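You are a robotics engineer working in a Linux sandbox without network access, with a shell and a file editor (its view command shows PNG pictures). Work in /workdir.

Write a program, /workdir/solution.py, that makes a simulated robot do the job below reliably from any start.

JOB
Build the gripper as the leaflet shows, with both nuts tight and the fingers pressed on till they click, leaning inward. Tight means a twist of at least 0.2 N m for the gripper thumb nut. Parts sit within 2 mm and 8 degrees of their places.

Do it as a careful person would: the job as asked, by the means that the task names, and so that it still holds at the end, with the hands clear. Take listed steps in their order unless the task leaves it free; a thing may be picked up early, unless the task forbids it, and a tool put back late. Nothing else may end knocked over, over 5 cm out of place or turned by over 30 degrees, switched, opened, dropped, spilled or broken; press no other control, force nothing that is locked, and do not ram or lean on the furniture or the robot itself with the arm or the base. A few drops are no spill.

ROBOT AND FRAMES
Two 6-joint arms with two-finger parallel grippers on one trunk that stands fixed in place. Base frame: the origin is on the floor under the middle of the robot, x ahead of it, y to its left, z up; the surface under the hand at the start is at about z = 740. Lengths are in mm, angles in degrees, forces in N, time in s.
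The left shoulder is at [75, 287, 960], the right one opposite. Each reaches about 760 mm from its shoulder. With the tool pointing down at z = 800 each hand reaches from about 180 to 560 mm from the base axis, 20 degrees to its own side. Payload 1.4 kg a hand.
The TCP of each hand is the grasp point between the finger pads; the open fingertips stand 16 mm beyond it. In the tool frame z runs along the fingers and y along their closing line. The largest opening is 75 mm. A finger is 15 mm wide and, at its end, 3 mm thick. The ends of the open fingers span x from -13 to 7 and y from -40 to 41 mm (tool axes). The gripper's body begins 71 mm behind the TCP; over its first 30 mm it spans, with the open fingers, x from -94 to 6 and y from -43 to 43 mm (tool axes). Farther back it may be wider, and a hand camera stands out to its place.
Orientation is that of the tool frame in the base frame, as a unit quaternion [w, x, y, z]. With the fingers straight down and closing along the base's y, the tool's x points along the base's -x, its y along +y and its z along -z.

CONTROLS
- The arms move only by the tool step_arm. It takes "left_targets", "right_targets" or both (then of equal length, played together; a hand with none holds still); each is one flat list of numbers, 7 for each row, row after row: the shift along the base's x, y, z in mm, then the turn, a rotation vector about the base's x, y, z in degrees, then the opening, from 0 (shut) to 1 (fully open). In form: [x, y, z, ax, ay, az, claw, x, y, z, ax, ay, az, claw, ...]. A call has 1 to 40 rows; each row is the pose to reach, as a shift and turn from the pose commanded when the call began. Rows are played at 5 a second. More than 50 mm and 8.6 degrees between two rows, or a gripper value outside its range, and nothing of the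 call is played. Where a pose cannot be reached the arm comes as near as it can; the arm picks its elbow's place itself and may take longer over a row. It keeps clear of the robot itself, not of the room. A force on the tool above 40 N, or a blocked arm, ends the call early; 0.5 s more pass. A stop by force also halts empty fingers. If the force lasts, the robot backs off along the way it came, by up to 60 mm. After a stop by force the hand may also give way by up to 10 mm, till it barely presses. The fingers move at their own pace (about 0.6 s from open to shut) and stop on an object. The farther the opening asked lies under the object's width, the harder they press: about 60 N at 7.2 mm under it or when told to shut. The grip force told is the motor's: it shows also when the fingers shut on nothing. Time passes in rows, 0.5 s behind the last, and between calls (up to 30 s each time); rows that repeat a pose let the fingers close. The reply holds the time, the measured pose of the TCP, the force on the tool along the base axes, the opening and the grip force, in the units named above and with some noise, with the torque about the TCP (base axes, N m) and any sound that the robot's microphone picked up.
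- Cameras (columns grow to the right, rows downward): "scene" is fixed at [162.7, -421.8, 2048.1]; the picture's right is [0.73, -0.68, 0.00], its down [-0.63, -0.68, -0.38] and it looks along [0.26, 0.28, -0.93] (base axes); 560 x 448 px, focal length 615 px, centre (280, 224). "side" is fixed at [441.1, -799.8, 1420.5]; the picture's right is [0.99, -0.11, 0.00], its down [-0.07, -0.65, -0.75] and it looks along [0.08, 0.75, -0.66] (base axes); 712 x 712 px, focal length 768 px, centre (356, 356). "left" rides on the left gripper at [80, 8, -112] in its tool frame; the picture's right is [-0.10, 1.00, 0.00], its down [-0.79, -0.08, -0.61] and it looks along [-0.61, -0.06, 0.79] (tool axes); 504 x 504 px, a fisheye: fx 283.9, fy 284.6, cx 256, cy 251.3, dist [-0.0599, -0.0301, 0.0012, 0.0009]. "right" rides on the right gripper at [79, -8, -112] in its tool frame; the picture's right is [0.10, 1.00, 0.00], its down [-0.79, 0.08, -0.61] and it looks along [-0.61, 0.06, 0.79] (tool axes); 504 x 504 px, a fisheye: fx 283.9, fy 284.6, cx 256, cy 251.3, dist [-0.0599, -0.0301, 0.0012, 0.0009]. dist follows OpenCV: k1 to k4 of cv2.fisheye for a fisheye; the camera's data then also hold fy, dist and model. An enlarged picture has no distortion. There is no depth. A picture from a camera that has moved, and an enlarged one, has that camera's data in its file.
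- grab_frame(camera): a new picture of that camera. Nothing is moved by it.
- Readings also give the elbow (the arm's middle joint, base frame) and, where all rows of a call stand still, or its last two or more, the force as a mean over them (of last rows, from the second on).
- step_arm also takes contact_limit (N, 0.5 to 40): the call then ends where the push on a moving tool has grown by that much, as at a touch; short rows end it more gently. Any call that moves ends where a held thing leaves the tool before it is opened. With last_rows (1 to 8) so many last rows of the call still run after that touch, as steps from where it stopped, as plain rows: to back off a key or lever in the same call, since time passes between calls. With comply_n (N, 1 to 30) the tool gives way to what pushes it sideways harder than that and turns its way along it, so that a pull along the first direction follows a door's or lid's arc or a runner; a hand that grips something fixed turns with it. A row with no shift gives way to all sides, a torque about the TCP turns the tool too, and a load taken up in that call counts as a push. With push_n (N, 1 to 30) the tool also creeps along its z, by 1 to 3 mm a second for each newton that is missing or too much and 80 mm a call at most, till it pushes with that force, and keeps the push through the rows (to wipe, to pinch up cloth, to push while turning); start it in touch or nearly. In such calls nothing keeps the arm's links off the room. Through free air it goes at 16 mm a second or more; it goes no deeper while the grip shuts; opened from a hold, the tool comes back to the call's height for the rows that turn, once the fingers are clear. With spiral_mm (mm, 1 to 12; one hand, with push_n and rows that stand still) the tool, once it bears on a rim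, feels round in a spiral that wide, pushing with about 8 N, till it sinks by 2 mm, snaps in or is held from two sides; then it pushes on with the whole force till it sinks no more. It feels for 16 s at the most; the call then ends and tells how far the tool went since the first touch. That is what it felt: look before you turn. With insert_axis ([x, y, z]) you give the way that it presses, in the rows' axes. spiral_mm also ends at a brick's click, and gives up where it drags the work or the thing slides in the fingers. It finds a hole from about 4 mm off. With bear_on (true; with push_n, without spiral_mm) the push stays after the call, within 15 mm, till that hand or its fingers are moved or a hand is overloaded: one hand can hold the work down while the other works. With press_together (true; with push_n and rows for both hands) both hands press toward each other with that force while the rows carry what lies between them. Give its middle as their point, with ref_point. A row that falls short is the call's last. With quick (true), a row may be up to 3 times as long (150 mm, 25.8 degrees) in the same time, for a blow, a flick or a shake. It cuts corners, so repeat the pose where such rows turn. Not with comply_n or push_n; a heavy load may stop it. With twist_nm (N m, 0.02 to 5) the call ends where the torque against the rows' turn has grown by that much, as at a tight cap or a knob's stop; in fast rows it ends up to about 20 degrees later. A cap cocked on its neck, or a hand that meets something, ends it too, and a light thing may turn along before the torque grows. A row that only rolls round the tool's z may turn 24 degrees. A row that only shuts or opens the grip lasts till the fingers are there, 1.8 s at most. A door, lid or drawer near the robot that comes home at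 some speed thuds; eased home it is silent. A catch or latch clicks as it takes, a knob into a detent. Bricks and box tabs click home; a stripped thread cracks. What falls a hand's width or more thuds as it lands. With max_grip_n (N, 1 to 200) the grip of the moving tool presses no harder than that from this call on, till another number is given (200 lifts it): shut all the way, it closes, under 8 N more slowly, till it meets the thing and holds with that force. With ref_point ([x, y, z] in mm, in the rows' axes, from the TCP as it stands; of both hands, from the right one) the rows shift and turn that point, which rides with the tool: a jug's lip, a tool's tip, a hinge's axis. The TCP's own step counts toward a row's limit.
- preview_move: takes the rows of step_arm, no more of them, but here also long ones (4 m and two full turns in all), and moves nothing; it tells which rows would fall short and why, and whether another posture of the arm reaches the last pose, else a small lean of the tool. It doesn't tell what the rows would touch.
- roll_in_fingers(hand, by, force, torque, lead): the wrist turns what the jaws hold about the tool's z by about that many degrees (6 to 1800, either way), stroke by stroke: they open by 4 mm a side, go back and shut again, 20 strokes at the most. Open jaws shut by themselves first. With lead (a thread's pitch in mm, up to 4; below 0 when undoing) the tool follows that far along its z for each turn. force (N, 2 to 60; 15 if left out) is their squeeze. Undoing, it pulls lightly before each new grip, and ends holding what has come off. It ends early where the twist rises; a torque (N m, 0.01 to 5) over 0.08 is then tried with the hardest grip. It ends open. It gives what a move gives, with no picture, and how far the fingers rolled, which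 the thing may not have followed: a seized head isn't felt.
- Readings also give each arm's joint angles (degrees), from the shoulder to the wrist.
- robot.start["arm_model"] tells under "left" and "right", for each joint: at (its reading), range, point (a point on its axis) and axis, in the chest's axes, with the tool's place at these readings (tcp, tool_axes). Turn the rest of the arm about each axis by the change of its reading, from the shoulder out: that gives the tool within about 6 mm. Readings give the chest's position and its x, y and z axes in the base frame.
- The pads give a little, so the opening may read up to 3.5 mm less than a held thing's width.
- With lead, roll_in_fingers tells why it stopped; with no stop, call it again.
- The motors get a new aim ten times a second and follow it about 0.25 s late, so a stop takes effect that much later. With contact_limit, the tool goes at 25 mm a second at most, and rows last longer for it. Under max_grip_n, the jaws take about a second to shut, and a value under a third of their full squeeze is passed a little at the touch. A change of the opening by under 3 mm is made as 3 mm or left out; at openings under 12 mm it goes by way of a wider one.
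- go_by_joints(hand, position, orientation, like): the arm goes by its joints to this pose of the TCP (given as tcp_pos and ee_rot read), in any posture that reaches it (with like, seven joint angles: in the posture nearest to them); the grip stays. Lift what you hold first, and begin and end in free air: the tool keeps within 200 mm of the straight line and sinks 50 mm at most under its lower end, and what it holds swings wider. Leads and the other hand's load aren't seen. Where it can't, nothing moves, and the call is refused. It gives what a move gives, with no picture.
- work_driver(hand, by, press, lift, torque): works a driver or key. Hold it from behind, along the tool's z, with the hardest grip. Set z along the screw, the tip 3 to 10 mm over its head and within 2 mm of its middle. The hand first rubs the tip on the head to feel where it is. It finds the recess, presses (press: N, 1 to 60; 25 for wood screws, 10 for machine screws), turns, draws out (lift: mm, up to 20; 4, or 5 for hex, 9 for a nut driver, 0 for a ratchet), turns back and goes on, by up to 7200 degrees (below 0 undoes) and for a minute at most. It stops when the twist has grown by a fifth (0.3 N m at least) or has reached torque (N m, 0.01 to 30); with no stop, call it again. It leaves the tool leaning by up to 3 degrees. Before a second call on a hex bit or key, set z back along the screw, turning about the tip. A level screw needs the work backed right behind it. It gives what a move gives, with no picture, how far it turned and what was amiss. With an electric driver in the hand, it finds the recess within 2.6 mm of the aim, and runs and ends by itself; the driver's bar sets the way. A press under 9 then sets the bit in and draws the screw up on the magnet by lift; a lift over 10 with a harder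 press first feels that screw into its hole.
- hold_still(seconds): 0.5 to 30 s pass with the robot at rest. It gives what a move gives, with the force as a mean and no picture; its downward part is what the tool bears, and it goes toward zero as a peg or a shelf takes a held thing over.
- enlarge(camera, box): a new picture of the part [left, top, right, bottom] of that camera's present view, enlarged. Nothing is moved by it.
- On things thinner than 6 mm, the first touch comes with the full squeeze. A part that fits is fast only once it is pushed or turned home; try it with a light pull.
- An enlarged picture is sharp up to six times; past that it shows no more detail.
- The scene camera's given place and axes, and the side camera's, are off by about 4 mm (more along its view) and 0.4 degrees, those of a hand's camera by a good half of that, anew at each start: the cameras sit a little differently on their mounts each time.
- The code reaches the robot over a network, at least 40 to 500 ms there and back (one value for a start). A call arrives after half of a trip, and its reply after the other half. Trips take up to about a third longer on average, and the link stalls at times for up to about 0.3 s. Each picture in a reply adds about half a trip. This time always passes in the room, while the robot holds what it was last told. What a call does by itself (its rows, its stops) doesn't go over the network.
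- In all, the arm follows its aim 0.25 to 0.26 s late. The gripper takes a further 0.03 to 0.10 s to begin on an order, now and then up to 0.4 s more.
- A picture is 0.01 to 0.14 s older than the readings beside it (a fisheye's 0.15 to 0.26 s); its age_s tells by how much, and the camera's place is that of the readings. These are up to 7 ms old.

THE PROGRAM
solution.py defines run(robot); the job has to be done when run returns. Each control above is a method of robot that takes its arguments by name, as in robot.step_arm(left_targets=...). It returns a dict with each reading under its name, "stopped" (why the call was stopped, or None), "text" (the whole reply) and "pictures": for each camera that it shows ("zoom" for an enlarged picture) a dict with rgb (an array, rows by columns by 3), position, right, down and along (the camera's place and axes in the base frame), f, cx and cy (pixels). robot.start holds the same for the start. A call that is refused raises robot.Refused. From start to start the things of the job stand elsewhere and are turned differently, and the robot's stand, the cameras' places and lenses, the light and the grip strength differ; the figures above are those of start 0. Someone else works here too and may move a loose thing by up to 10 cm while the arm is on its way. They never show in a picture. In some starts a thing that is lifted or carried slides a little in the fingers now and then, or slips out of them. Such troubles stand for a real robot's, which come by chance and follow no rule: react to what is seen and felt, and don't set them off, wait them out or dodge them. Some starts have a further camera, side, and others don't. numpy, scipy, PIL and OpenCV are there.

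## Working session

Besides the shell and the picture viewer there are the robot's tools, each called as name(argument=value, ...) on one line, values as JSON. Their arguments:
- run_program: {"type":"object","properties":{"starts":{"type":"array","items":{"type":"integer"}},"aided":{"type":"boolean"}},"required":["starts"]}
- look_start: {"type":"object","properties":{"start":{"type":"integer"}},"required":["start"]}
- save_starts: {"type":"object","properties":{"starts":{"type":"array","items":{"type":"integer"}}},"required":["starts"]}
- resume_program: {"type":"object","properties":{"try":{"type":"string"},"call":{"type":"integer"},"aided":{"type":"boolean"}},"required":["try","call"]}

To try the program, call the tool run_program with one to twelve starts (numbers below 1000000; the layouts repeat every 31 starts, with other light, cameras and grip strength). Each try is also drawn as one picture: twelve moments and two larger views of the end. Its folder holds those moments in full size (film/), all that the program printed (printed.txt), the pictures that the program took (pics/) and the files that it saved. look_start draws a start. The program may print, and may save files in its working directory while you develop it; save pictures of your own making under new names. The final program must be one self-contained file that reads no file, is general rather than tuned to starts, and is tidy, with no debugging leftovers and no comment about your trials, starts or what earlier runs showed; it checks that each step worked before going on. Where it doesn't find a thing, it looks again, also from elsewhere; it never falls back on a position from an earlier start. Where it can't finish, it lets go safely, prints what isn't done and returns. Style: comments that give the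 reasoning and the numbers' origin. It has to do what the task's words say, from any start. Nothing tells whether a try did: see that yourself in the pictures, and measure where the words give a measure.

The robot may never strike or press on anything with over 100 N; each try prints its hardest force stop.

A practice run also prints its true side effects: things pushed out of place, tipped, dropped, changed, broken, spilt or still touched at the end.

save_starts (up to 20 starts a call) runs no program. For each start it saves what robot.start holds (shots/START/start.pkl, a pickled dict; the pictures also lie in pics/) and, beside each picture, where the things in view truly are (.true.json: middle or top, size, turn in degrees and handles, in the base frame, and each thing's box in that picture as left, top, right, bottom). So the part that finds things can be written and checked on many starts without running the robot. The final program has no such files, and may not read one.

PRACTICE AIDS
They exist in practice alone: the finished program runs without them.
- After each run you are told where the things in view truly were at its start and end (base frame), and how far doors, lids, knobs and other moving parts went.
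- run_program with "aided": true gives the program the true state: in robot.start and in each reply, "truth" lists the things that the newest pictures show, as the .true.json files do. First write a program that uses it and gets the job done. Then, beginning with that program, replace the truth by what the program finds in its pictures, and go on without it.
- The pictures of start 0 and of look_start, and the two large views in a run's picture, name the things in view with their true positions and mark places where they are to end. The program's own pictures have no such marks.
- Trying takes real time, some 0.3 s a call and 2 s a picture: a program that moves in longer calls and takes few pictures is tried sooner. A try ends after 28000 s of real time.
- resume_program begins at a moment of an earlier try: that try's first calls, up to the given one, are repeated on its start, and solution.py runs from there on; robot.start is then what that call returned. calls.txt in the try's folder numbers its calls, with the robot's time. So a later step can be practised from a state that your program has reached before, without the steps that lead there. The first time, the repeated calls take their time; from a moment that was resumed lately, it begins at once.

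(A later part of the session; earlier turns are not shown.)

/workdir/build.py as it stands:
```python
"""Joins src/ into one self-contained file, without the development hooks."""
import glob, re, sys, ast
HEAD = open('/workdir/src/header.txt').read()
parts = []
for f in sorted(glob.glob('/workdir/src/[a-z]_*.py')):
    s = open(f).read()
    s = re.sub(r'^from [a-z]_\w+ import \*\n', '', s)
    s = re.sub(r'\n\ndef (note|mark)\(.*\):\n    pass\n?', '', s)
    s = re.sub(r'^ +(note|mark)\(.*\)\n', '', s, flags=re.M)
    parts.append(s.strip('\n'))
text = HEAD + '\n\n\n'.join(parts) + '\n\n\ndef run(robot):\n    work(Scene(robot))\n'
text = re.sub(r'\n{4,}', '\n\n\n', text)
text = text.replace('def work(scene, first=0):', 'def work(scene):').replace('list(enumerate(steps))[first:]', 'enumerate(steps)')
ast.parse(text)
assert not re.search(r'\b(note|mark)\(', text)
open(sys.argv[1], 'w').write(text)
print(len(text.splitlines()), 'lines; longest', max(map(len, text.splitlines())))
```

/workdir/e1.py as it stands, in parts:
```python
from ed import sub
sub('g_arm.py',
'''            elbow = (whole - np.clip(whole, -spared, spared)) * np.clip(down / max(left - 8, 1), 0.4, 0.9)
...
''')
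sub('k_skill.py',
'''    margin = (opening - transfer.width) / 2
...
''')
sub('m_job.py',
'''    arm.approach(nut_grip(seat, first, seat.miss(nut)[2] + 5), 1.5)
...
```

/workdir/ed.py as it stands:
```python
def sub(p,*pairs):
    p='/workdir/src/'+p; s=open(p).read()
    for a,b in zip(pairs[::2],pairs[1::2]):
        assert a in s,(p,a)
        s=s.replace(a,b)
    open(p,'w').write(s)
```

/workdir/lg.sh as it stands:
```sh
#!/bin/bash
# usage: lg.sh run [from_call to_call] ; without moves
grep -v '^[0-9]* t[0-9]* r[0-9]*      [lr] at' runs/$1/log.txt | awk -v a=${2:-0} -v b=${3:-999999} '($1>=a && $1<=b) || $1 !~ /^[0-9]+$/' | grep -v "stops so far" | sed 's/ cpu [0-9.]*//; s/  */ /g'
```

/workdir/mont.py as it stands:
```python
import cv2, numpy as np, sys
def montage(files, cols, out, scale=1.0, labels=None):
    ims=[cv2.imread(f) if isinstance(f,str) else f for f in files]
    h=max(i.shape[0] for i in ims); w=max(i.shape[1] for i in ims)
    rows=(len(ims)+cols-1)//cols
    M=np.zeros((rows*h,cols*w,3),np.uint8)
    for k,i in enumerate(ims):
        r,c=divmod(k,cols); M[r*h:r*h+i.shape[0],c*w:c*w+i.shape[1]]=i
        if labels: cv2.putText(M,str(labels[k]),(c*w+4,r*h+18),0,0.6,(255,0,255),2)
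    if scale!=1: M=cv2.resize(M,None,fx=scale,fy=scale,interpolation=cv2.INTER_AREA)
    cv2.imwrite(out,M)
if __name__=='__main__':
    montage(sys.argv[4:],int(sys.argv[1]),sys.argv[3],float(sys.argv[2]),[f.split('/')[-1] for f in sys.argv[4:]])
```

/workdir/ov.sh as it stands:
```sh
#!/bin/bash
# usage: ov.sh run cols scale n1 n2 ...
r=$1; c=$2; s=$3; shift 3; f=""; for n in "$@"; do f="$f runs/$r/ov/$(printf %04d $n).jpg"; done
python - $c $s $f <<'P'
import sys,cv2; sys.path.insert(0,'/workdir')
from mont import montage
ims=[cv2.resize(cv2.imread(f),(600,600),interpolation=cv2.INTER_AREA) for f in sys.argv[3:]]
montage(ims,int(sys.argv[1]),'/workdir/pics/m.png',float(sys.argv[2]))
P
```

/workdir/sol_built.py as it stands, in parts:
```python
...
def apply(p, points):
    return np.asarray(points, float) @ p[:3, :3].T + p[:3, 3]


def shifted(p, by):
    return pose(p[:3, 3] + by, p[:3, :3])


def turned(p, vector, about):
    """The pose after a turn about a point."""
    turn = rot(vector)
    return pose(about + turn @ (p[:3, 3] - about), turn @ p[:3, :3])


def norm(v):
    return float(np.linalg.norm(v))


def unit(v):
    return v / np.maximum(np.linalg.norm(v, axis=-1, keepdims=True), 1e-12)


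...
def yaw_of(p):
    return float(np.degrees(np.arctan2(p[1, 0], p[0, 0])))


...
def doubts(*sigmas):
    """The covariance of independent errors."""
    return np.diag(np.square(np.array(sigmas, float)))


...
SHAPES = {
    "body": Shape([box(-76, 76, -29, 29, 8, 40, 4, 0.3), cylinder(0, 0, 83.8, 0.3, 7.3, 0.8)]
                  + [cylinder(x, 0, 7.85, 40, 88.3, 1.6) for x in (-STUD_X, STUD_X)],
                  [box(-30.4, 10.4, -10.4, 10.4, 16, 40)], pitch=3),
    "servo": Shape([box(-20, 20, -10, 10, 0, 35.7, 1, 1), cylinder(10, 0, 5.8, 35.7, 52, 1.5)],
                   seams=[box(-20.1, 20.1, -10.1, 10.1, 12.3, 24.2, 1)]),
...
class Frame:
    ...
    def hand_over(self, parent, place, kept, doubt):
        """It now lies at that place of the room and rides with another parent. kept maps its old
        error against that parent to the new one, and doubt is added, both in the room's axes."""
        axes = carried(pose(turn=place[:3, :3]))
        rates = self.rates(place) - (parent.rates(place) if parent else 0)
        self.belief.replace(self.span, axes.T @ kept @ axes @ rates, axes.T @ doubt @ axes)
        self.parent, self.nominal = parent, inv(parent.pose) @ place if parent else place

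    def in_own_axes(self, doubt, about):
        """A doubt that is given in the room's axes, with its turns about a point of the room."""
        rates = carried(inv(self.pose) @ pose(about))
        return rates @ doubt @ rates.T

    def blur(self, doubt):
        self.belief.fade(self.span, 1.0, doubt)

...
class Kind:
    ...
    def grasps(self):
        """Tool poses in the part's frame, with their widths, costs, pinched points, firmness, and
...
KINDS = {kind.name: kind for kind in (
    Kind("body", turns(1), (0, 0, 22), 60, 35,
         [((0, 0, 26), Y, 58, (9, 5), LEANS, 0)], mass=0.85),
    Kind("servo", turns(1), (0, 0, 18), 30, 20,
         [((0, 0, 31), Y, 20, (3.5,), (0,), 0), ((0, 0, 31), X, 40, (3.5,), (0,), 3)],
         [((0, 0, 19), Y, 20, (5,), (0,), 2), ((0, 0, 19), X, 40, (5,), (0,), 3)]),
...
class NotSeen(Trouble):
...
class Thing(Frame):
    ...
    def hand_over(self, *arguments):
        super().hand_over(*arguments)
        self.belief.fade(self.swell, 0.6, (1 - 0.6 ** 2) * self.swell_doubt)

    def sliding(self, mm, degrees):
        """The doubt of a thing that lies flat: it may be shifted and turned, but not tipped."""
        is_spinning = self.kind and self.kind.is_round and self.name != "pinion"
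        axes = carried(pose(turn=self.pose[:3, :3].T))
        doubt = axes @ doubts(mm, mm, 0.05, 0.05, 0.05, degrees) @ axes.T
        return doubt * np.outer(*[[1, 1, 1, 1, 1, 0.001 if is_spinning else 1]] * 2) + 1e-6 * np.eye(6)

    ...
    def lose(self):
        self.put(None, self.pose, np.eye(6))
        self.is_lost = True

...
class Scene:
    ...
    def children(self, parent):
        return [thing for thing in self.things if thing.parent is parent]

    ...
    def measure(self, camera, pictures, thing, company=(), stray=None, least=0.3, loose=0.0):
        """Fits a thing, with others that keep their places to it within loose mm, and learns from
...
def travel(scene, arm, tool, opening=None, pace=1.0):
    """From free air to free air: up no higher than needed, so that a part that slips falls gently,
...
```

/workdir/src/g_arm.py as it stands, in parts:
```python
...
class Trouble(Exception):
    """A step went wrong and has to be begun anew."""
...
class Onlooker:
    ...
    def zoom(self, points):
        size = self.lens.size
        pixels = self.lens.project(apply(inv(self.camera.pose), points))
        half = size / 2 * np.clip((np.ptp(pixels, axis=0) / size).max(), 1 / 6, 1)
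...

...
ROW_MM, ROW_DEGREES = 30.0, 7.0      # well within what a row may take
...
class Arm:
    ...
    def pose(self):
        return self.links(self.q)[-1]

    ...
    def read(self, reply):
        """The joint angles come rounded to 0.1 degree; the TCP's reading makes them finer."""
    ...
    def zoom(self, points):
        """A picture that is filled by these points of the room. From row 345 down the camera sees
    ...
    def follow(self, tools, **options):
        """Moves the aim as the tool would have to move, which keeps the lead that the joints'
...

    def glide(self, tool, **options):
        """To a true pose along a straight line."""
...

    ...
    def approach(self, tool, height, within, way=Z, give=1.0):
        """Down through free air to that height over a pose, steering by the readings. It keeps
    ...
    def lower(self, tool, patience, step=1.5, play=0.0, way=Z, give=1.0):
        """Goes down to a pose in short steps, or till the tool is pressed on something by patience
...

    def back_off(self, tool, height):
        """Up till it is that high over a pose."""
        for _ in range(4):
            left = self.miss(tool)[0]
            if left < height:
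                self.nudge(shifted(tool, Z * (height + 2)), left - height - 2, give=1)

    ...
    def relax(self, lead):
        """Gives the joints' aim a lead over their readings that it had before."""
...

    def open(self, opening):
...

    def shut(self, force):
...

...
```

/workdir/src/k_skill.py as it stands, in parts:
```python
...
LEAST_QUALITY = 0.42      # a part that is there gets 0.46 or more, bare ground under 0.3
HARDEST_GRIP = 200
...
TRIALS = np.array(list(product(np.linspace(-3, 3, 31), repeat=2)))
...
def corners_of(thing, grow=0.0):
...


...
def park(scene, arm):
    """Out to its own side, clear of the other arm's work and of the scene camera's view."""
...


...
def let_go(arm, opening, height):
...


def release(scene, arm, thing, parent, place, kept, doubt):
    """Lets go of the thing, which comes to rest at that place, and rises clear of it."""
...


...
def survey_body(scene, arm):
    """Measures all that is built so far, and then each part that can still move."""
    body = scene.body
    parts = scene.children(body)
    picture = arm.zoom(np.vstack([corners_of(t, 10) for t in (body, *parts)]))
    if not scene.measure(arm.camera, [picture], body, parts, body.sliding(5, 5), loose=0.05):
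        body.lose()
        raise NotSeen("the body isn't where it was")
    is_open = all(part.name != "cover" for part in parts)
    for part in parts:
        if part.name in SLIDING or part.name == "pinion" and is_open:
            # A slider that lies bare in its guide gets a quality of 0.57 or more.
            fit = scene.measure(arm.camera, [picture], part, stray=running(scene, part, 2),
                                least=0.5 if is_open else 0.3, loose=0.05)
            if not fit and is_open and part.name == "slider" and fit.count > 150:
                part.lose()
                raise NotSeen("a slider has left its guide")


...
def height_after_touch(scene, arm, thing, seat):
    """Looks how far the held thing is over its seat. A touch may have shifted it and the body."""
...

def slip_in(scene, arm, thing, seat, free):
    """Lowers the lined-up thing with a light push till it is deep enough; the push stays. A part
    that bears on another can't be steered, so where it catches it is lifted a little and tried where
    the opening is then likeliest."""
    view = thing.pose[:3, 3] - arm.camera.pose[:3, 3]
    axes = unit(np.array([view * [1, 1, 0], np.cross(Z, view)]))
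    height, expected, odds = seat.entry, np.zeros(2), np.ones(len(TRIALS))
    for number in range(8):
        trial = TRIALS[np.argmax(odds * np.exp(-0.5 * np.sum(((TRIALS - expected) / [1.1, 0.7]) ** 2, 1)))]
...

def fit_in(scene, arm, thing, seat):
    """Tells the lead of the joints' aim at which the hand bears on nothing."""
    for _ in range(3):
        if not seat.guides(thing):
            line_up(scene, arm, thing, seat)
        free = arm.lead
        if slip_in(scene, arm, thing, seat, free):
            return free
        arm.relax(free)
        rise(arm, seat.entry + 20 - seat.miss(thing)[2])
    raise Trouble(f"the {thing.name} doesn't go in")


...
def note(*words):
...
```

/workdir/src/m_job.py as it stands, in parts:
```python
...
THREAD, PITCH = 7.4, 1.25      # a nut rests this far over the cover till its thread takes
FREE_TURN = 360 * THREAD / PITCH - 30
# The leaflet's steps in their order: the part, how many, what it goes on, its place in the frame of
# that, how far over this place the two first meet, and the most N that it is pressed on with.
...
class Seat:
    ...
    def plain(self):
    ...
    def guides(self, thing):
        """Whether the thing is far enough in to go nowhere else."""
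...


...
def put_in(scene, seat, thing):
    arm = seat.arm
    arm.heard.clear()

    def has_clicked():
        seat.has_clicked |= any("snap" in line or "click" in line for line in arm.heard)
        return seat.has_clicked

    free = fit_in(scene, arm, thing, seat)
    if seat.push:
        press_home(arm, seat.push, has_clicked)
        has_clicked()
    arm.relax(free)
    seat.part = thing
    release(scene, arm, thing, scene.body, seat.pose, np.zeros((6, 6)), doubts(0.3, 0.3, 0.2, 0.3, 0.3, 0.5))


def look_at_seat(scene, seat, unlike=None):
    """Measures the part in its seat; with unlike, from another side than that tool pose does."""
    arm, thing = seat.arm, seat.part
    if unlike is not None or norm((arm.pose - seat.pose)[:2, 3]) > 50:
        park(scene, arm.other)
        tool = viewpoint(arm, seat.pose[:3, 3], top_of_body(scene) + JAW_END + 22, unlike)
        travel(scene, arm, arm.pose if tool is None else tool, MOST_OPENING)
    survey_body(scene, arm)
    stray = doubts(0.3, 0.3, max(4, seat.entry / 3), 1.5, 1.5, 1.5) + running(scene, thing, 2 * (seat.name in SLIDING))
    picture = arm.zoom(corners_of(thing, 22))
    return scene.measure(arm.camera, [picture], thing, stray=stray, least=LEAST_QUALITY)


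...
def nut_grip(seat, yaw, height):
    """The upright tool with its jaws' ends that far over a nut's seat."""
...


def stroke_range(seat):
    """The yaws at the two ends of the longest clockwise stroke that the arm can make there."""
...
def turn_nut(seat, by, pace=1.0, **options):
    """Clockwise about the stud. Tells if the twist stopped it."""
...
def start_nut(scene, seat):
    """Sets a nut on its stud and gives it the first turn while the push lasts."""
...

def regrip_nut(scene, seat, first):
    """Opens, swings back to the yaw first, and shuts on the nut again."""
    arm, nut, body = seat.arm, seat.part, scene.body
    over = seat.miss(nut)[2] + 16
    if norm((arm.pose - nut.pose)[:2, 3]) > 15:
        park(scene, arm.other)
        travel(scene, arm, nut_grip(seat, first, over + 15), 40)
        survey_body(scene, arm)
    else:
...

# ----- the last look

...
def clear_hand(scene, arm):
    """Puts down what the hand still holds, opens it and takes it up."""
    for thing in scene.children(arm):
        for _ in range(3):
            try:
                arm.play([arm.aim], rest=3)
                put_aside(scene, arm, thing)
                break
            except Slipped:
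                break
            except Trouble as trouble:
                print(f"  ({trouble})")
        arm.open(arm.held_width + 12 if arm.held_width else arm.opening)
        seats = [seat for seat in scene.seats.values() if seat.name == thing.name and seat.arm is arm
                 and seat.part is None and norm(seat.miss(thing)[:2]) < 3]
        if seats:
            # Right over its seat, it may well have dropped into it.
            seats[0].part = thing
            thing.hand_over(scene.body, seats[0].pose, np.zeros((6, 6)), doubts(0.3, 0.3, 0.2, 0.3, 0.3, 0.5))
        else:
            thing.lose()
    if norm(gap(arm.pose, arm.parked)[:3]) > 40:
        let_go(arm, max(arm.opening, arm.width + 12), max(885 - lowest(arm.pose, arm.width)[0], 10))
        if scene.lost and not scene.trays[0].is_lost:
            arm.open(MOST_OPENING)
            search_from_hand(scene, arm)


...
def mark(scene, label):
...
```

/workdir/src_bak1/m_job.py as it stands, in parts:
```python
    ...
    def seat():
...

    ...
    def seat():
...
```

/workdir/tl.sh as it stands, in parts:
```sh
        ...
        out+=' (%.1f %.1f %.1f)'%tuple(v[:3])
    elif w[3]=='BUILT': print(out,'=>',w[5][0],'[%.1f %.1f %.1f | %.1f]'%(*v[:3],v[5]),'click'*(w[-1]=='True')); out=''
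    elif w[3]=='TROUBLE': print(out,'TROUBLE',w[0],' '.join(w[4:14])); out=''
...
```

```bash
cd /workdir && python - <<'P'
from ed import sub
sub('g_arm.py','''    def back_off(self, tool, height):''','''    def wiggle(self):
        """Rubs a tool that bears on something to and fro in all directions, wider and wider, so that
        it may find an opening. Friction takes up much of each stroke. Tells how far it sank."""
        tool, height = self.pose, self.height
        ends = [rot(Z * 205 * k) @ X * reach for k, reach in enumerate((0, *np.linspace(3, 10, 9), 0))]
        shifts = np.vstack([np.linspace(a, b, 5)[1:] for a, b in zip(ends, ends[1:])])
        twists = 1.5 * np.sin(np.linspace(0, 6 * np.pi, len(shifts)))
        self.follow([shifted(turned(tool, Z * twist, tool[:3, 3]), shift) for shift, twist in zip(shifts, twists)])
        return height - self.height

    def back_off(self, tool, height):''')
s=open('src/k_skill.py').read()
a=s.index('def slip_in'); b=s.index('def fit_in')
s=s[:a]+'''def sink(arm, by):
    """Down by so much, or as far as a light push takes it, where the mate guides the held thing."""
    inside = shifted(arm.pose, -Z * by)
    if not arm.lower(shifted(inside, 2 * Z), 10, 3.5, 0.5, give=0):
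        arm.lower(shifted(inside, -4 * Z), 5, play=0.5, give=0)


def slip_in(scene, arm, thing, seat, free):
    """Lowers the lined-up thing with a light push till it is deep enough; the push stays. Where it
    catches it is wiggled. A part that bears on another can't be steered, so if that is no use it is
    lifted a little and tried where the opening is then likeliest."""
    view = thing.pose[:3, 3] - arm.camera.pose[:3, 3]
    axes = unit(np.array([view * [1, 1, 0], np.cross(Z, view)]))
    height, expected, odds = seat.entry, np.zeros(2), np.ones(len(TRIALS))
    for number in range(6):
        trial = TRIALS[np.argmax(odds * np.exp(-0.5 * np.sum(((TRIALS - expected) / [1.1, 0.7]) ** 2, 1)))]
        place = turned(seat.pose, Z * 0.5 * (number > 2) * (-1) ** number, seat.pose[:3, 3])
        tool = shifted(place @ inv(thing.local), trial @ axes + Z * height)
        if number:
            arm.relax(free)
            arm.back_off(tool, 2.5)
            arm.approach(tool, 2, 0.4, give=1.5)
        is_in = not arm.lower(shifted(tool, -min(3.5, height) * Z), 6.5, give=1.5)
        for wiggles in range(3):
            if is_in:
                sink(arm, seat.miss(thing)[2])
            height = height_after_touch(scene, arm, thing, seat)
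            # A loose fit that jams in the jaws near its end drops home once it is let go.
            may_drop = number + wiggles > 0 and not seat.push and seat.guides(thing) and height < min(10, seat.entry - 6)
            if height < seat.enough or may_drop:
                return True
            miss = seat.miss(thing)
            sunk = arm.wiggle()
            note("wiggled", thing.name, sunk, seat.miss(thing))
            is_in = sunk > 2
            if not is_in:
                break
        odds *= 1 - 0.8 * np.exp(-np.sum((TRIALS - axes @ miss) ** 2, 1) / 0.6)
        # If it seems to bear on its mate too low, it is nearer to the camera than it seems.
        if -3 < height - seat.entry < 2:
            expected[0] = 0.7 * (height - seat.entry + 0.4) * (view @ axes[0]) / view[2]
    return False


'''+s[b:]
open('src/k_skill.py','w').write(s)
sub('k_skill.py','body.sliding(5, 5), loose=0.05):','body.sliding(5, 5), LEAST_QUALITY, loose=0.05):')

s=open('src/m_job.py').read()
a=s.index('def regrip_nut'); b=s.index('# ----- the last look')
s=s[:a]+'''def look_at_nut(scene, seat):
    """Measures the nut and the body, which a tight nut may have dragged round with it."""
    arm, nut, body = seat.arm, seat.part, scene.body
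    stud, rest = seat.plain[:3, 3], [thing for thing in scene.children(body) if thing is not nut]
    nut.blur(doubts(0.01, 0.01, 0.5, 0.01, 0.01, 0.01))
    body.blur(body.sliding(1, 1))
    picture = arm.zoom(corners_of(nut, 25))
    for drag in (0, 10, 10, 10, 10, 10):
        body.nominal = turned(body.nominal, -Z * drag, stud)
        stray = body.in_own_axes(doubts(4, 4, 0.05, 0.05, 0.05, 4), stud)
        if scene.measure(arm.camera, [picture], body, rest, stray, LEAST_QUALITY, loose=0.1):
            break
    else:
        body.lose()
        raise NotSeen("the body isn't seen under the nut")
    # Once it has been seen to go down the thread, it can't have come off.
    is_on = seat.miss(nut)[2] < -1.5
    if not (scene.measure(arm.camera, [picture], nut, stray=doubts(0.01, 0.01, 2, 0.01, 0.01, 0.01)) or is_on):
        seat.part = None
        nut.lose()
        raise NotSeen("the nut isn't seen on its stud")
    # Turns that didn't take it down, as seen within 2 mm, don't count.
    seat.turned = min(seat.turned, 360 * (2 - seat.miss(nut)[2]) / PITCH)


def regrip_nut(scene, seat, first):
    """Opens, swings back to the yaw first, and shuts on the nut again."""
    arm, nut = seat.arm, seat.part
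    over = seat.miss(nut)[2] + 16
    if norm((arm.pose - nut.pose)[:2, 3]) > 25:
        park(scene, arm.other)
        travel(scene, arm, nut_grip(seat, first, over + 15), 40)
    else:
        arm.open(40)
        arm.glide(shifted(arm.pose, Z * 12))
        back = (first + 30 - (yaw_of(arm.pose) - 180)) % 360 - 30
        yaws = np.linspace(first - back, first, int(abs(back) / (1.8 * ROW_DEGREES)) + 2)[1:]
        arm.follow([nut_grip(seat, yaw, over) for yaw in yaws], pace=2)
    look_at_nut(scene, seat)
    arm.approach(nut_grip(seat, first, seat.miss(nut)[2] + 5), 0, 1.5)
    arm.shut(HARDEST_GRIP)
    note("NUT", seat.miss(nut), "body", scene.body.pose[:2, 3], yaw_of(scene.body.pose), arm.width)
    if not 20 < arm.width < 28:
        raise Trouble("the jaws missed the nut")


def tighten(seat):
    """Turns in short steps, and tells the most twist that was read over three of them."""
    free, twists, means = seat.arm.lead, [], []
    while len(twists) < 16 and max(means, default=0) < TIGHT + 0.07 and max(means[:-3], default=0) < TIGHT:
        turn_nut(seat, 3)
        twists.append(seat.arm.twist)
        means.append(sum(twists[-3:]) / 3)
        note("more", seat.turned, seat.arm.twist, seat.arm.force)
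    seat.arm.relax(free)
    return max(means)


def run_down(seat, stroke):
    """One stroke down the thread. Tells if the nut may be at its end. A stop comes 0.25 s late, so
    that is neared slowly; and it isn't passed by much, lest the whole gripper be swung round."""
    fast = np.clip(FULL_TURN - 90 - seat.turned, 0, stroke)
    slow = min(stroke - fast, max(FULL_TURN + 50 - seat.turned - fast, 45))
    is_stopped = any(turn_nut(seat, by, pace, twist_nm=0.25) for by, pace in ((fast, 2), (slow, 0.45)) if by > 5)
    note("stroke", is_stopped, seat.turned, seat.arm.twist, seat.arm.force)
    # A stop before the last turn comes from the arm's own friction.
    return is_stopped and is_down(seat) or seat.turned > FULL_TURN + 30


def is_down(seat):
    return seat.turned > FULL_TURN - 360 or seat.miss(seat.part)[2] < 1.5 - THREAD


def screw_on(scene, seat):
    if seat.part is None:
        start_nut(scene, seat)
    first, last = stroke_range(seat)
    is_snug, enough = False, TIGHT
    for _ in range(int(2 * FULL_TURN / (first - last)) + 4):
        mark(scene, "stroke")
        regrip_nut(scene, seat, first)
        if not is_snug:
            is_snug = run_down(seat, first - last)
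        elif tighten(seat) > enough:
            break
        else:
            is_snug, enough = False, max(enough - 0.03, 0.31)
    else:
        raise Trouble("the nut doesn't get tight")
    let_go(seat.arm, 40, 35)
    look_at_nut(scene, seat)
    note("NUT END", seat.miss(seat.part), seat.turned, "body", scene.body.pose[:2, 3], yaw_of(scene.body.pose))
    if not is_down(seat):
        raise Trouble("the nut is tight before it is down")


'''+s[b:]
open('src/m_job.py','w').write(s)
sub('m_job.py','''FREE_TURN = 360 * THREAD / PITCH - 30
''','''FULL_TURN = 360 * THREAD / PITCH + 60      # with what the hand loses to play in its strokes
# The wrist's friction reads as 0.1 N m, so the 0.2 N m that are asked for are safely passed at this
# reading. Not far beyond it, the whole gripper turns on the mat.
TIGHT = 0.36
SEATED = doubts(0.3, 0.3, 0.2, 0.3, 0.3, 0.5)      # the play of a part in its seat
''',
'''release(scene, arm, thing, scene.body, seat.pose, np.zeros((6, 6)), doubts(0.3, 0.3, 0.2, 0.3, 0.3, 0.5))''',
'''release(scene, arm, thing, scene.body, seat.pose, np.zeros((6, 6)), SEATED)''',
'''seats[0].pose, np.zeros((6, 6)), doubts(0.3, 0.3, 0.2, 0.3, 0.3, 0.5))''','''seats[0].pose, np.zeros((6, 6)), SEATED)''',
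'''    return scene.measure(arm.camera, [picture], thing, stray=stray, least=LEAST_QUALITY)
''','''    fit = scene.measure(arm.camera, [picture], thing, stray=stray, least=LEAST_QUALITY)
    if seat.miss(thing)[2] < -1.5:
        # Nothing lies deeper than its seat, so the fit has taken other edges for the part's own.
        thing.hand_over(scene.body, seat.pose, np.zeros((6, 6)), SEATED)
        fit = scene.measure(arm.camera, [picture], thing, least=LEAST_QUALITY)
    return fit
''')
P
cat src/l_find.py; ./lg.sh 031_start1008 832 850 | cut -c1-170
```

```text
from k_skill import *
# ---------------------------------------------------------------------------------------------
# Finding things anew: by their colours and outlines in a view of the table from above, and then
# by their edges
# ---------------------------------------------------------------------------------------------
MAT_COLOUR = np.array([-0.41, 0.12, -0.31])      # red, blue and brightness, as TopView.paint has them
PAINTS = {"body": "light", "servo": "dark", "spacer": "brass", "frame": "blue", "pinion": "brass",
          "slider": "light", "cover": "dark", "nut": "brass", "finger": "light", "tip": "orange"}


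class TopView:
    """Pictures of one camera, thrown onto the table's plane. Rows run along x, columns along y."""

    def __init__(self, camera, pictures, low, high, pitch, farthest=np.inf):
        self.eye, self.low, self.pitch = camera[:3, 3], np.array(low, float), pitch
        cells = np.stack(np.meshgrid(*(np.arange(n) for n in (high - self.low) / pitch), indexing="ij"), -1)
        self.points = self.point(cells)
        self.rgb, self.seen = np.zeros(self.points.shape, np.float32), np.zeros(cells.shape[:2], bool)
        ahead = apply(inv(camera), self.points)
        for picture in pictures:
            pixels = picture.project(ahead)
            shown = picture.shows(pixels, 2) & (ahead[..., 2] > 20) & (np.linalg.norm(ahead, axis=-1) < farthest)
            smooth = cv2.GaussianBlur(picture.rgb.astype(np.float32), (0, 0), 0.7)
            self.rgb[shown] = cv2.remap(smooth, pixels.astype(np.float32), None, cv2.INTER_LINEAR)[shown]
            self.seen |= shown
        # The mat is green; all else here is grey or has at least as much red as green, or is blue.
        r, g, b = np.moveaxis(self.rgb + 1, -1, 0)
        self.is_mat = self.seen & (g - r > 0.08 * (r + g + b)) & (b < 1.3 * g)

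    def point(self, cell):
        flat = self.low + self.pitch * np.asarray(cell, float)
        return np.concatenate([flat, np.full(flat.shape[:-1] + (1,), MAT_Z + TRAY_FLOOR)], -1)

    def cells(self, points):
        """Where points of the room show."""
        flat = self.eye[:2] + (points[:, :2] - self.eye[:2]) * (
            (self.eye[2] - MAT_Z - TRAY_FLOOR) / (self.eye[2] - points[:, 2:]))
        return (flat - self.low) / self.pitch

    def outline(self, parts, first=(0, 0), size=None):
        """For each cell of the view, or of a window in it, which of some (shape, pose) covers it:
        the uppermost, counted from 1."""
        covered = np.zeros(self.seen.shape if size is None else size, np.uint8)
        solids = [(number, apply(place, solid.corners))
                  for number, (shape, place) in enumerate(parts, 1) for solid in shape.solids]
        for number, corners in sorted(solids, key=lambda solid: solid[1][:, 2].max()):
            cells = np.round(16 * (self.cells(corners) - first)[:, ::-1]).astype(np.int32)
            cv2.fillConvexPoly(covered, cv2.convexHull(cells), number, shift=4)
        return covered

    def blank(self, cells, colours):
        """Takes these colours out of some cells and out of their next neighbours."""
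        self.paints[(cv2.dilate(np.uint8(cells), np.ones((5, 5))) > 0) & np.isin(self.paints, colours)] = ""

    def paint(self, trays):
        """Sorts the cells by colour. Colours are taken as logarithms and against the trays' beige,
        which takes out the light and the camera's cast; the limits lie between the clusters that
        the parts form in enlarged pictures."""
        r, g, b = np.moveaxis(np.log(self.rgb + 8), -1, 0)
        colours = np.stack([r - g, b - g, (r + g + b) / 3], -1)
        in_tray = self.seen & (self.outline([(tray.shape, tray.pose) for tray in trays]) > 0)
        colours -= np.median(colours[self.is_mat], 0) - MAT_COLOUR
        is_beige = in_tray & (np.abs(colours[..., :2]).max(-1) < 0.06)
        if is_beige.sum() > 2000:
            colours[..., :2] -= np.median(colours[is_beige], 0)[:2]
        red, blue, bright = np.moveaxis(colours, -1, 0)
        is_mat = (red < -0.22) & (blue < 0.3)
        greyness = blue + 0.3 * red      # nil for beige, for the mat and for blends of the two
        # The light falls off across the table; shadows are left out of the reckoning of that.
        is_plain = is_lit = self.seen & (is_mat | is_beige & (greyness < 0.02))
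        plain = bright - MAT_COLOUR[2] * is_mat
        for _ in range(3):
            total, share = (cv2.blur(np.float32(v * is_lit), (201, 201)) for v in (plain, 1))
            light = total / np.maximum(share, 0.01)
            is_lit = is_plain & (plain > light - 0.05)
        bright = bright - light
        rules = {"blue": blue > 0.3,
                 "mat": is_mat,
                 "brass": (blue < -0.2) & (red < -0.55 * blue),
                 "orange": (blue < -0.2) & (red < -1.8 * blue),
                 "dark": (red > 0.15) | (bright < -0.5) & (greyness > 0.03),
                 "light": (greyness > 0.035) | (bright > 0.12) & (greyness > 0.015) | ~in_tray}
        self.paints = np.select([~self.seen, *rules.values()], ["", *rules], "beige")


def guess_trays(onlooker, picture):
    """The two places where a tray's outline is best filled with something else and ringed by mat."""
    view = TopView(onlooker.camera.pose, [picture], (250, -800), (850, 800), 4.0)
    other = (view.seen * (1 - 2.0 * view.is_mat)).astype(np.float32)
    offsets = np.stack(np.meshgrid(*[np.arange(-38, 39) * view.pitch] * 2, indexing="ij"), -1)
    yaws, scores = np.arange(-99, -80, 3.0), []
    for yaw in yaws:
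        outside = (np.abs(offsets @ rot(Z * yaw)[:2, :2]) - SHAPES["tray"].half[:2]).max(-1)
        pattern = np.where(np.abs(outside) < 14, -np.sign(outside), 0.2 * (outside < 0))
        scores.append(cv2.filter2D(other, -1, pattern.astype(np.float32), borderType=cv2.BORDER_CONSTANT))
    # The trays stand on the mat between the robot's stand and the leaflet.
    scores, places = np.array(scores) - 1e4 * (np.abs(view.points[..., 0] - 500) > 130), []
    for _ in range(2):
        k, *cell = np.unravel_index(scores.argmax(), scores.shape)
        places.append(level(*view.point(cell)[:2], MAT_Z, yaws[k]))
        scores[:, np.linalg.norm(view.points - view.point(cell), axis=-1) < 400] = -1e5
    return sorted(places, key=lambda place: -place[1, 3])



def colours_of(scene, thing):
    return [PAINTS[t.name] for t in (thing, *scene.children(thing))]


def ground(scene, view, cell, name):
    """The point under a part whose middle shows in that cell: on the table, or on what is built."""
    far = view.point(cell)
    way = (view.eye - far) / (view.eye - far)[2]
    if not scene.body.is_lost:
        points = far + np.arange(90, 10, -0.5)[:, None] * way - 8 * Z
        hits = np.any([shape.contains(apply(inv(place), points))
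                       for shape, place in scene.shapes_of(scene.body, scene.body.pose)], 0)
        if hits.any():
            return points[hits.argmax()]
    return far + way * (scene.floor(far + 8 * way, name) - far[2])


def outline_matches(scene, view, thing, patch):
    """The ways in which the thing may lie in a patch of cells, as (score, pose). The score is near
    1 where its outline is filled with its colour, has none of that round it and covers the patch."""
    cells = np.argwhere(patch)
    middle = ground(scene, view, cells.mean(0), thing.name)
    reach = int(2 * thing.shape.radius / view.pitch) + 30
    first, last = cells.min(0) - reach, cells.max(0) + reach + 1
    paints, patch = (np.pad(a, reach)[first[0] + reach:last[0] + reach, first[1] + reach:last[1] + reach]
                     for a in (view.paints, patch))
    own = np.isin(paints, colours_of(scene, thing))
    # A slider's shaded sides look like the tray.
    filling = own - 0.6 * (paints == "mat") - (0.1 if thing.name == "slider" else 0.6) * (paints == "beige")
    found = []
    for rest in thing.kind.rests[:1 if thing is scene.body else None]:
        period = 360 / sum((rest @ alike @ inv(rest))[2, 2] > 0.99 for alike in thing.kind.alike)
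        ring = []
        for yaw in np.arange(0, period, min(200 / thing.shape.radius, 7.5) if period > 20 else period):
            place = level(*middle, yaw) @ rest
            parts = scene.shapes_of(thing, place)
            spread = view.cells(np.vstack([apply(at, shape.corners) for shape, at in parts]))
            corner, size = np.floor(spread.min(0)).astype(int) - 5, np.ptp(spread, axis=0).astype(int) + 12
            inside = np.float32(view.outline(parts, corner, np.minimum(size, last - first)) > 0)
            if not 0.3 * inside.sum() < len(cells) < 5 * inside.sum():
                continue
            around = cv2.dilate(inside, np.ones((9, 9))) - cv2.dilate(inside, np.ones((3, 3)))
            filled, spilled, covered = (cv2.matchTemplate(np.float32(values), pattern, cv2.TM_CCORR)
                                        for values, pattern in ((filling, inside), (own, around), (patch, inside)))
            scores = 0.6 * (filled - 0.7 * spilled) / inside.sum() + 0.4 * covered / len(cells)
            best = np.unravel_index(scores.argmax(), scores.shape)
            # The nearer a part is to the eye, the less it has to move for a cell.
            nearness = (view.eye - apply(place, thing.shape.middle))[2] / (view.eye[2] - MAT_Z - TRAY_FLOOR)
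            ring.append((scores.max(), shifted(place, np.r_[first + best - corner, 0] * view.pitch * nearness)))
        peaks = [match for k, match in enumerate(ring)
                 if match[0] >= max(ring[k - 1][0], ring[(k + 1) % len(ring)][0], 0.4)]
        found += sorted(peaks, key=lambda match: -match[0])[:int(np.ceil(period / 70))]
    return found


def examine(scene, viewer, view, things, patch):
    """What a patch may be. Tells an enlarged picture of it, and for some names (merit, pose)."""
    matches = [(score, thing, place) for thing in things
               for score, place in outline_matches(scene, view, thing, patch)]
    if not matches:
        return None, {}
    matches.sort(key=lambda match: -match[0])
    top, thing, place = matches[0]
    middle, radius = apply(place, thing.shape.middle), thing.shape.radius
    picture = viewer.zoom(middle + (radius + 12) * np.vstack([np.eye(3), -np.eye(3)]))
    merits = {}
    for score, thing, place in matches[:16]:
        if score > top - 0.25 and norm(apply(place, thing.shape.middle) - middle) < radius:
            axes = carried(pose(turn=place[:3, :3].T))
            doubt = axes @ doubts(2, 2, 0.3, 0.3, 0.3, 200 / thing.shape.radius) @ axes.T
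            fit = locate([picture], inv(viewer.camera.pose) @ place, scene.shapes_of(thing, np.eye(4)),
                         [], doubt, thing.shape.middle)
            note("    hyp", thing.name, score, fit.quality, fit.count, place[:3, 3], place[2, :3], yaw_of(place))
            # Where it is hard to tell, a part is taken to stand upright, as nearly all come.
            merit = fit.quality + 0.5 * score + 0.05 * (place[2, 2] > 0.99)
            if fit.quality > 0.4 and merit > merits.get(thing.name, (0.8,))[0]:
                merits[thing.name] = merit, viewer.camera.pose @ fit.where
    return picture, merits


def search(scene, viewer, view):
    """Looks for the lost parts among the patches of colour that no known thing accounts for."""
    if view.is_mat.sum() < 2000:
        return
    view.paint(scene.trays)
    known = [thing for thing in scene.things if not (thing.parent is scene.body and scene.body.is_lost)]
    expected = np.array([""] + [PAINTS[thing.name] for thing in known])[
        view.outline([(thing.shape, thing.pose) for thing in known])]
    for colour in set(PAINTS.values()):
        view.blank(expected == colour, [colour])
    lost, sites = scene.lost, []
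    for colour in dict.fromkeys(PAINTS[thing.name] for thing in lost):
        things = {thing.name: thing for thing in lost if PAINTS[thing.name] == colour}
        colours = [c for thing in things.values() for c in colours_of(scene, thing)]
        tried = np.zeros(view.seen.shape, bool)
        for _ in range(25):
            left = cv2.medianBlur(np.uint8(np.isin(view.paints, colours) & ~tried), 3)
            left = cv2.morphologyEx(left, cv2.MORPH_OPEN, np.ones((3, 3)))
            count, labels, stats, _ = cv2.connectedComponentsWithStats(left)
            areas = stats[1:, cv2.CC_STAT_AREA] * view.pitch ** 2
            if count < 2 or areas.max() < 70:      # a third of what a spacer covers
                break
            patch = labels == areas.argmax() + 1
            note("  patch", colour, areas.max(), view.point(np.argwhere(patch).mean(0)))
            picture, merits = examine(scene, viewer, view, things.values(), patch)
            if merits:
                sites.append((picture, merits))
                name = max(merits, key=lambda name: merits[name][0])
                view.blank(view.outline(scene.shapes_of(things[name], merits[name][1])), ["light", "dark", *colours])
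            else:
                tried |= patch
    worth = np.array([[merits.get(thing.name, (0,))[0] for _, merits in sites] for thing in lost])
    for row, column in zip(*linear_sum_assignment(worth, maximize=True)) if sites else ():
        if worth[row, column]:
            thing, (picture, merits) = lost[row], sites[column]
            place = merits[thing.name][1]
            foot = apply(place, thing.shape.corners)[:, 2].min()
            is_raised = foot > MAT_Z + 16
            floor = foot if is_raised else scene.floor(apply(place, thing.shape.middle), thing.name)
            thing.lay(resting(thing, place, floor), 15, 4)
            thing.blur(is_raised * thing.in_own_axes(doubts(0, 0, 2, 4, 4, 0), place[:3, 3]))
            if not scene.measure(viewer.camera, [picture], thing, scene.children(thing)):
                thing.lose()
            note("FOUND", thing.name, worth[row, column], thing.pose[:3, 3], thing.pose[2, :3], yaw_of(thing.pose))


def table_of(scene):
    """The corners of the part of the mat on which things may lie."""
    middle = np.mean([tray.pose[1, 3] for tray in scene.trays])
    return np.array([200, middle - 560]), np.array([690, middle + 560])


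def search_from_hand(scene, arm):
    view = TopView(arm.camera.pose, [arm.shoot()], *table_of(scene), 1.0, farthest=520)
    search(scene, arm, view)


def viewpoint(arm, point, height, unlike=None):
    """The easiest upright tool pose over a point, turned well away from another pose if so asked."""
    tools = np.array([within_reach(arm, level(*point[:2], height, yaw) @ pose(turn=rot(Y * 180)))
                      for yaw in range(0, 360, 15)])
    costs = arm.strain(tools) + np.linalg.norm(tools[:, :2, 3] - point[:2], axis=1) / 10
    costs += 2 * (tools[:, :3, 0] @ (arm.pose if unlike is None else -unlike)[:3, 0] * -1)
    return tools[costs.argmin()] if np.isfinite(costs.min()) else None


def find_trays(scene):
    for onlooker in scene.onlookers:
        if any(tray.is_lost for tray in scene.trays):
            for tray, place in zip(scene.trays, guess_trays(onlooker, onlooker.shoot())):
                if tray.is_lost:
                    tray.lay(place, 15, 3)
                    picture = onlooker.zoom(corners_of(tray, 20))
                    tray.is_lost = not scene.measure(onlooker.camera, [picture], tray, least=0.35)


def survey(scene):
    """Checks that all loose things lie where they are thought to, and looks for those that don't."""
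    for arm in scene.arms:
        park(scene, arm)
    first = scene.onlookers[0]
    for thing in scene.trays + scene.children(None):
        if not thing.is_lost and not scene.measure(first.camera, [first.zoom(corners_of(thing, 25))], thing,
                                                   scene.children(thing), thing.sliding(4, 6), LEAST_QUALITY):
            thing.lose()
    find_trays(scene)
    low, high = table_of(scene)
    points = np.array(list(product(*map(np.linspace, low, high, (25, 55)), [MAT_Z])))
    for onlooker in scene.onlookers:
        if scene.lost:
            search(scene, onlooker, TopView(onlooker.camera.pose, onlooker.tiles(points), low, high, 1.0))


def search_with_hands(scene):
    """From over the place where a lost part was last, and then from over all the table."""
    low, high = table_of(scene)
    last = [thing.pose[:2, 3] for thing in scene.lost if thing.pose[2, 3] > 0]
    for point in last + list(product((500, 300), np.linspace(low[1] + 200, high[1] - 200, 5))):
        arm = scene.arms[int(point[1] < 0)]
        tool = viewpoint(arm, np.array(point), 930)
        if scene.lost and tool is not None:
            park(scene, arm.other)
            travel(scene, arm, tool, MOST_OPENING)
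            search_from_hand(scene, arm)
840 t724 r868 m163 pinion +0 held q 0.70 n 199 d [0.00 0.04 0.02 0.09 -0.05 0.05] sd [0.27 0.10 0.47] sw -0.1%
840 t724 r868 m164 body +4 q 0.68 n 294 d [-0.70 0.31 0.20 -0.01 0.10 -0.02] sd [0.21 0.20 0.20] sw -0.3%
840 t724 r868 m165 servo +0 q 0.64 n 14 d [0.26 0.23 0.22 -0.04 0.08 -0.02] sd [0.29 0.16 0.44] sw -0.9%
840 t724 r868 touched pinion [-0.70 0.43 -0.06 0.52 0.62 0.29]
847 t730 r873 m166 body +5 q 0.71 n 417 d [1.24 -1.32 1.02 -0.22 -0.23 -0.03] sd [0.18 0.18 0.24] sw -0.3%
847 t730 r873 m167 pinion +0 q 0.67 n 176 d [0.20 -0.25 0.10 -0.02 -0.03 0.04] sd [0.72 0.24 1.41] sw 0.1%
848 t730 r874 m168 pinion +0 q 0.73 n 184 d [-0.35 0.77 -4.79 -0.07 -0.78 0.20] sd [0.35 0.14 0.67] sw -1.5%
848 t730 r874 BUILT pinion True [-0.03 0.42 -4.71 -0.10 -0.81 0.24] False
848 t730 r874 CHECKPOINT 848 step 6 slider 1
848 t730 r875 PLAN slider left cost 0.04 width 10.80 goal 0 tilt 0.01 0.18
850 t735 r878 m169 slider +0 q 0.67 n 351 d [-0.25 -0.16 -0.19 -0.03 0.06 0.01] sd [0.12 0.16 0.31] sw -0.7%
```

```bash
cd /workdir && ./ov.sh 031_start1008 2 1.0 167 168 && echo ok
```

```text
ok
```

View /workdir/pics/m.png

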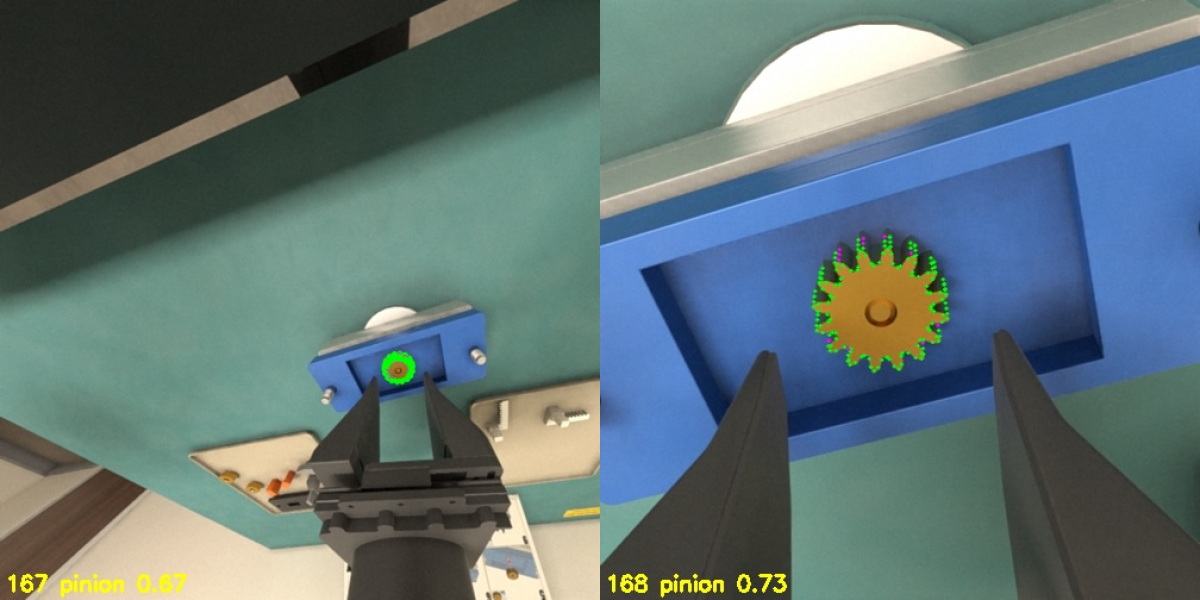

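```bash
cd /workdir && python - <<'P'
from ed import sub
sub('k_skill.py','''    picture = arm.zoom(np.vstack([corners_of(t, 10) for t in (body, *parts)]))
''','''    picture = arm.zoom(np.vstack([apply(t.pose, t.shape.corners) for t in (body, *parts)]))
''','''            may_drop = number + wiggles > 0 and not seat.push and seat.guides(thing) and height < min(10, seat.entry - 6)
            if height < seat.enough or may_drop:
''','''            may_drop = not seat.push and seat.guides(thing) and height < min(10, seat.entry - 6)
            if height < seat.enough or may_drop and number + wiggles:
''')
sub('l_find.py','''    costs += 2 * (tools[:, :3, 0] @ (arm.pose if unlike is None else -unlike)[:3, 0] * -1)
''','''    heading = arm.pose[:3, 0] if unlike is None else -unlike[:3, 0]
    costs -= 2 * tools[:, :3, 0] @ heading
''')
P
cat sol_dev_full.py; cp sol_dev_full.py solution.py; python build.py sol_built.py; python -c "
import sys; sys.path.insert(0,'/workdir')
from dev import *
print(KINDS['body'].grasps[0].shape, len(KINDS['body'].rests), SHAPES['body'].middle)"; sed -i "s/    elif w\[3\]=='BUILT'/    elif w[3]=='wiggled': out+=' W%.1f'%v[0]\n    elif w[3]=='BUILT'/" tl.sh; nproc
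```

```text
import sys; sys.path.insert(0,'/workdir')
from dev import *
@guarded
def run(robot):
    work(Scene(robot))
2767 lines; longest 119
(112, 4, 4) 5 [ 0.   0.  44.3]
2
```

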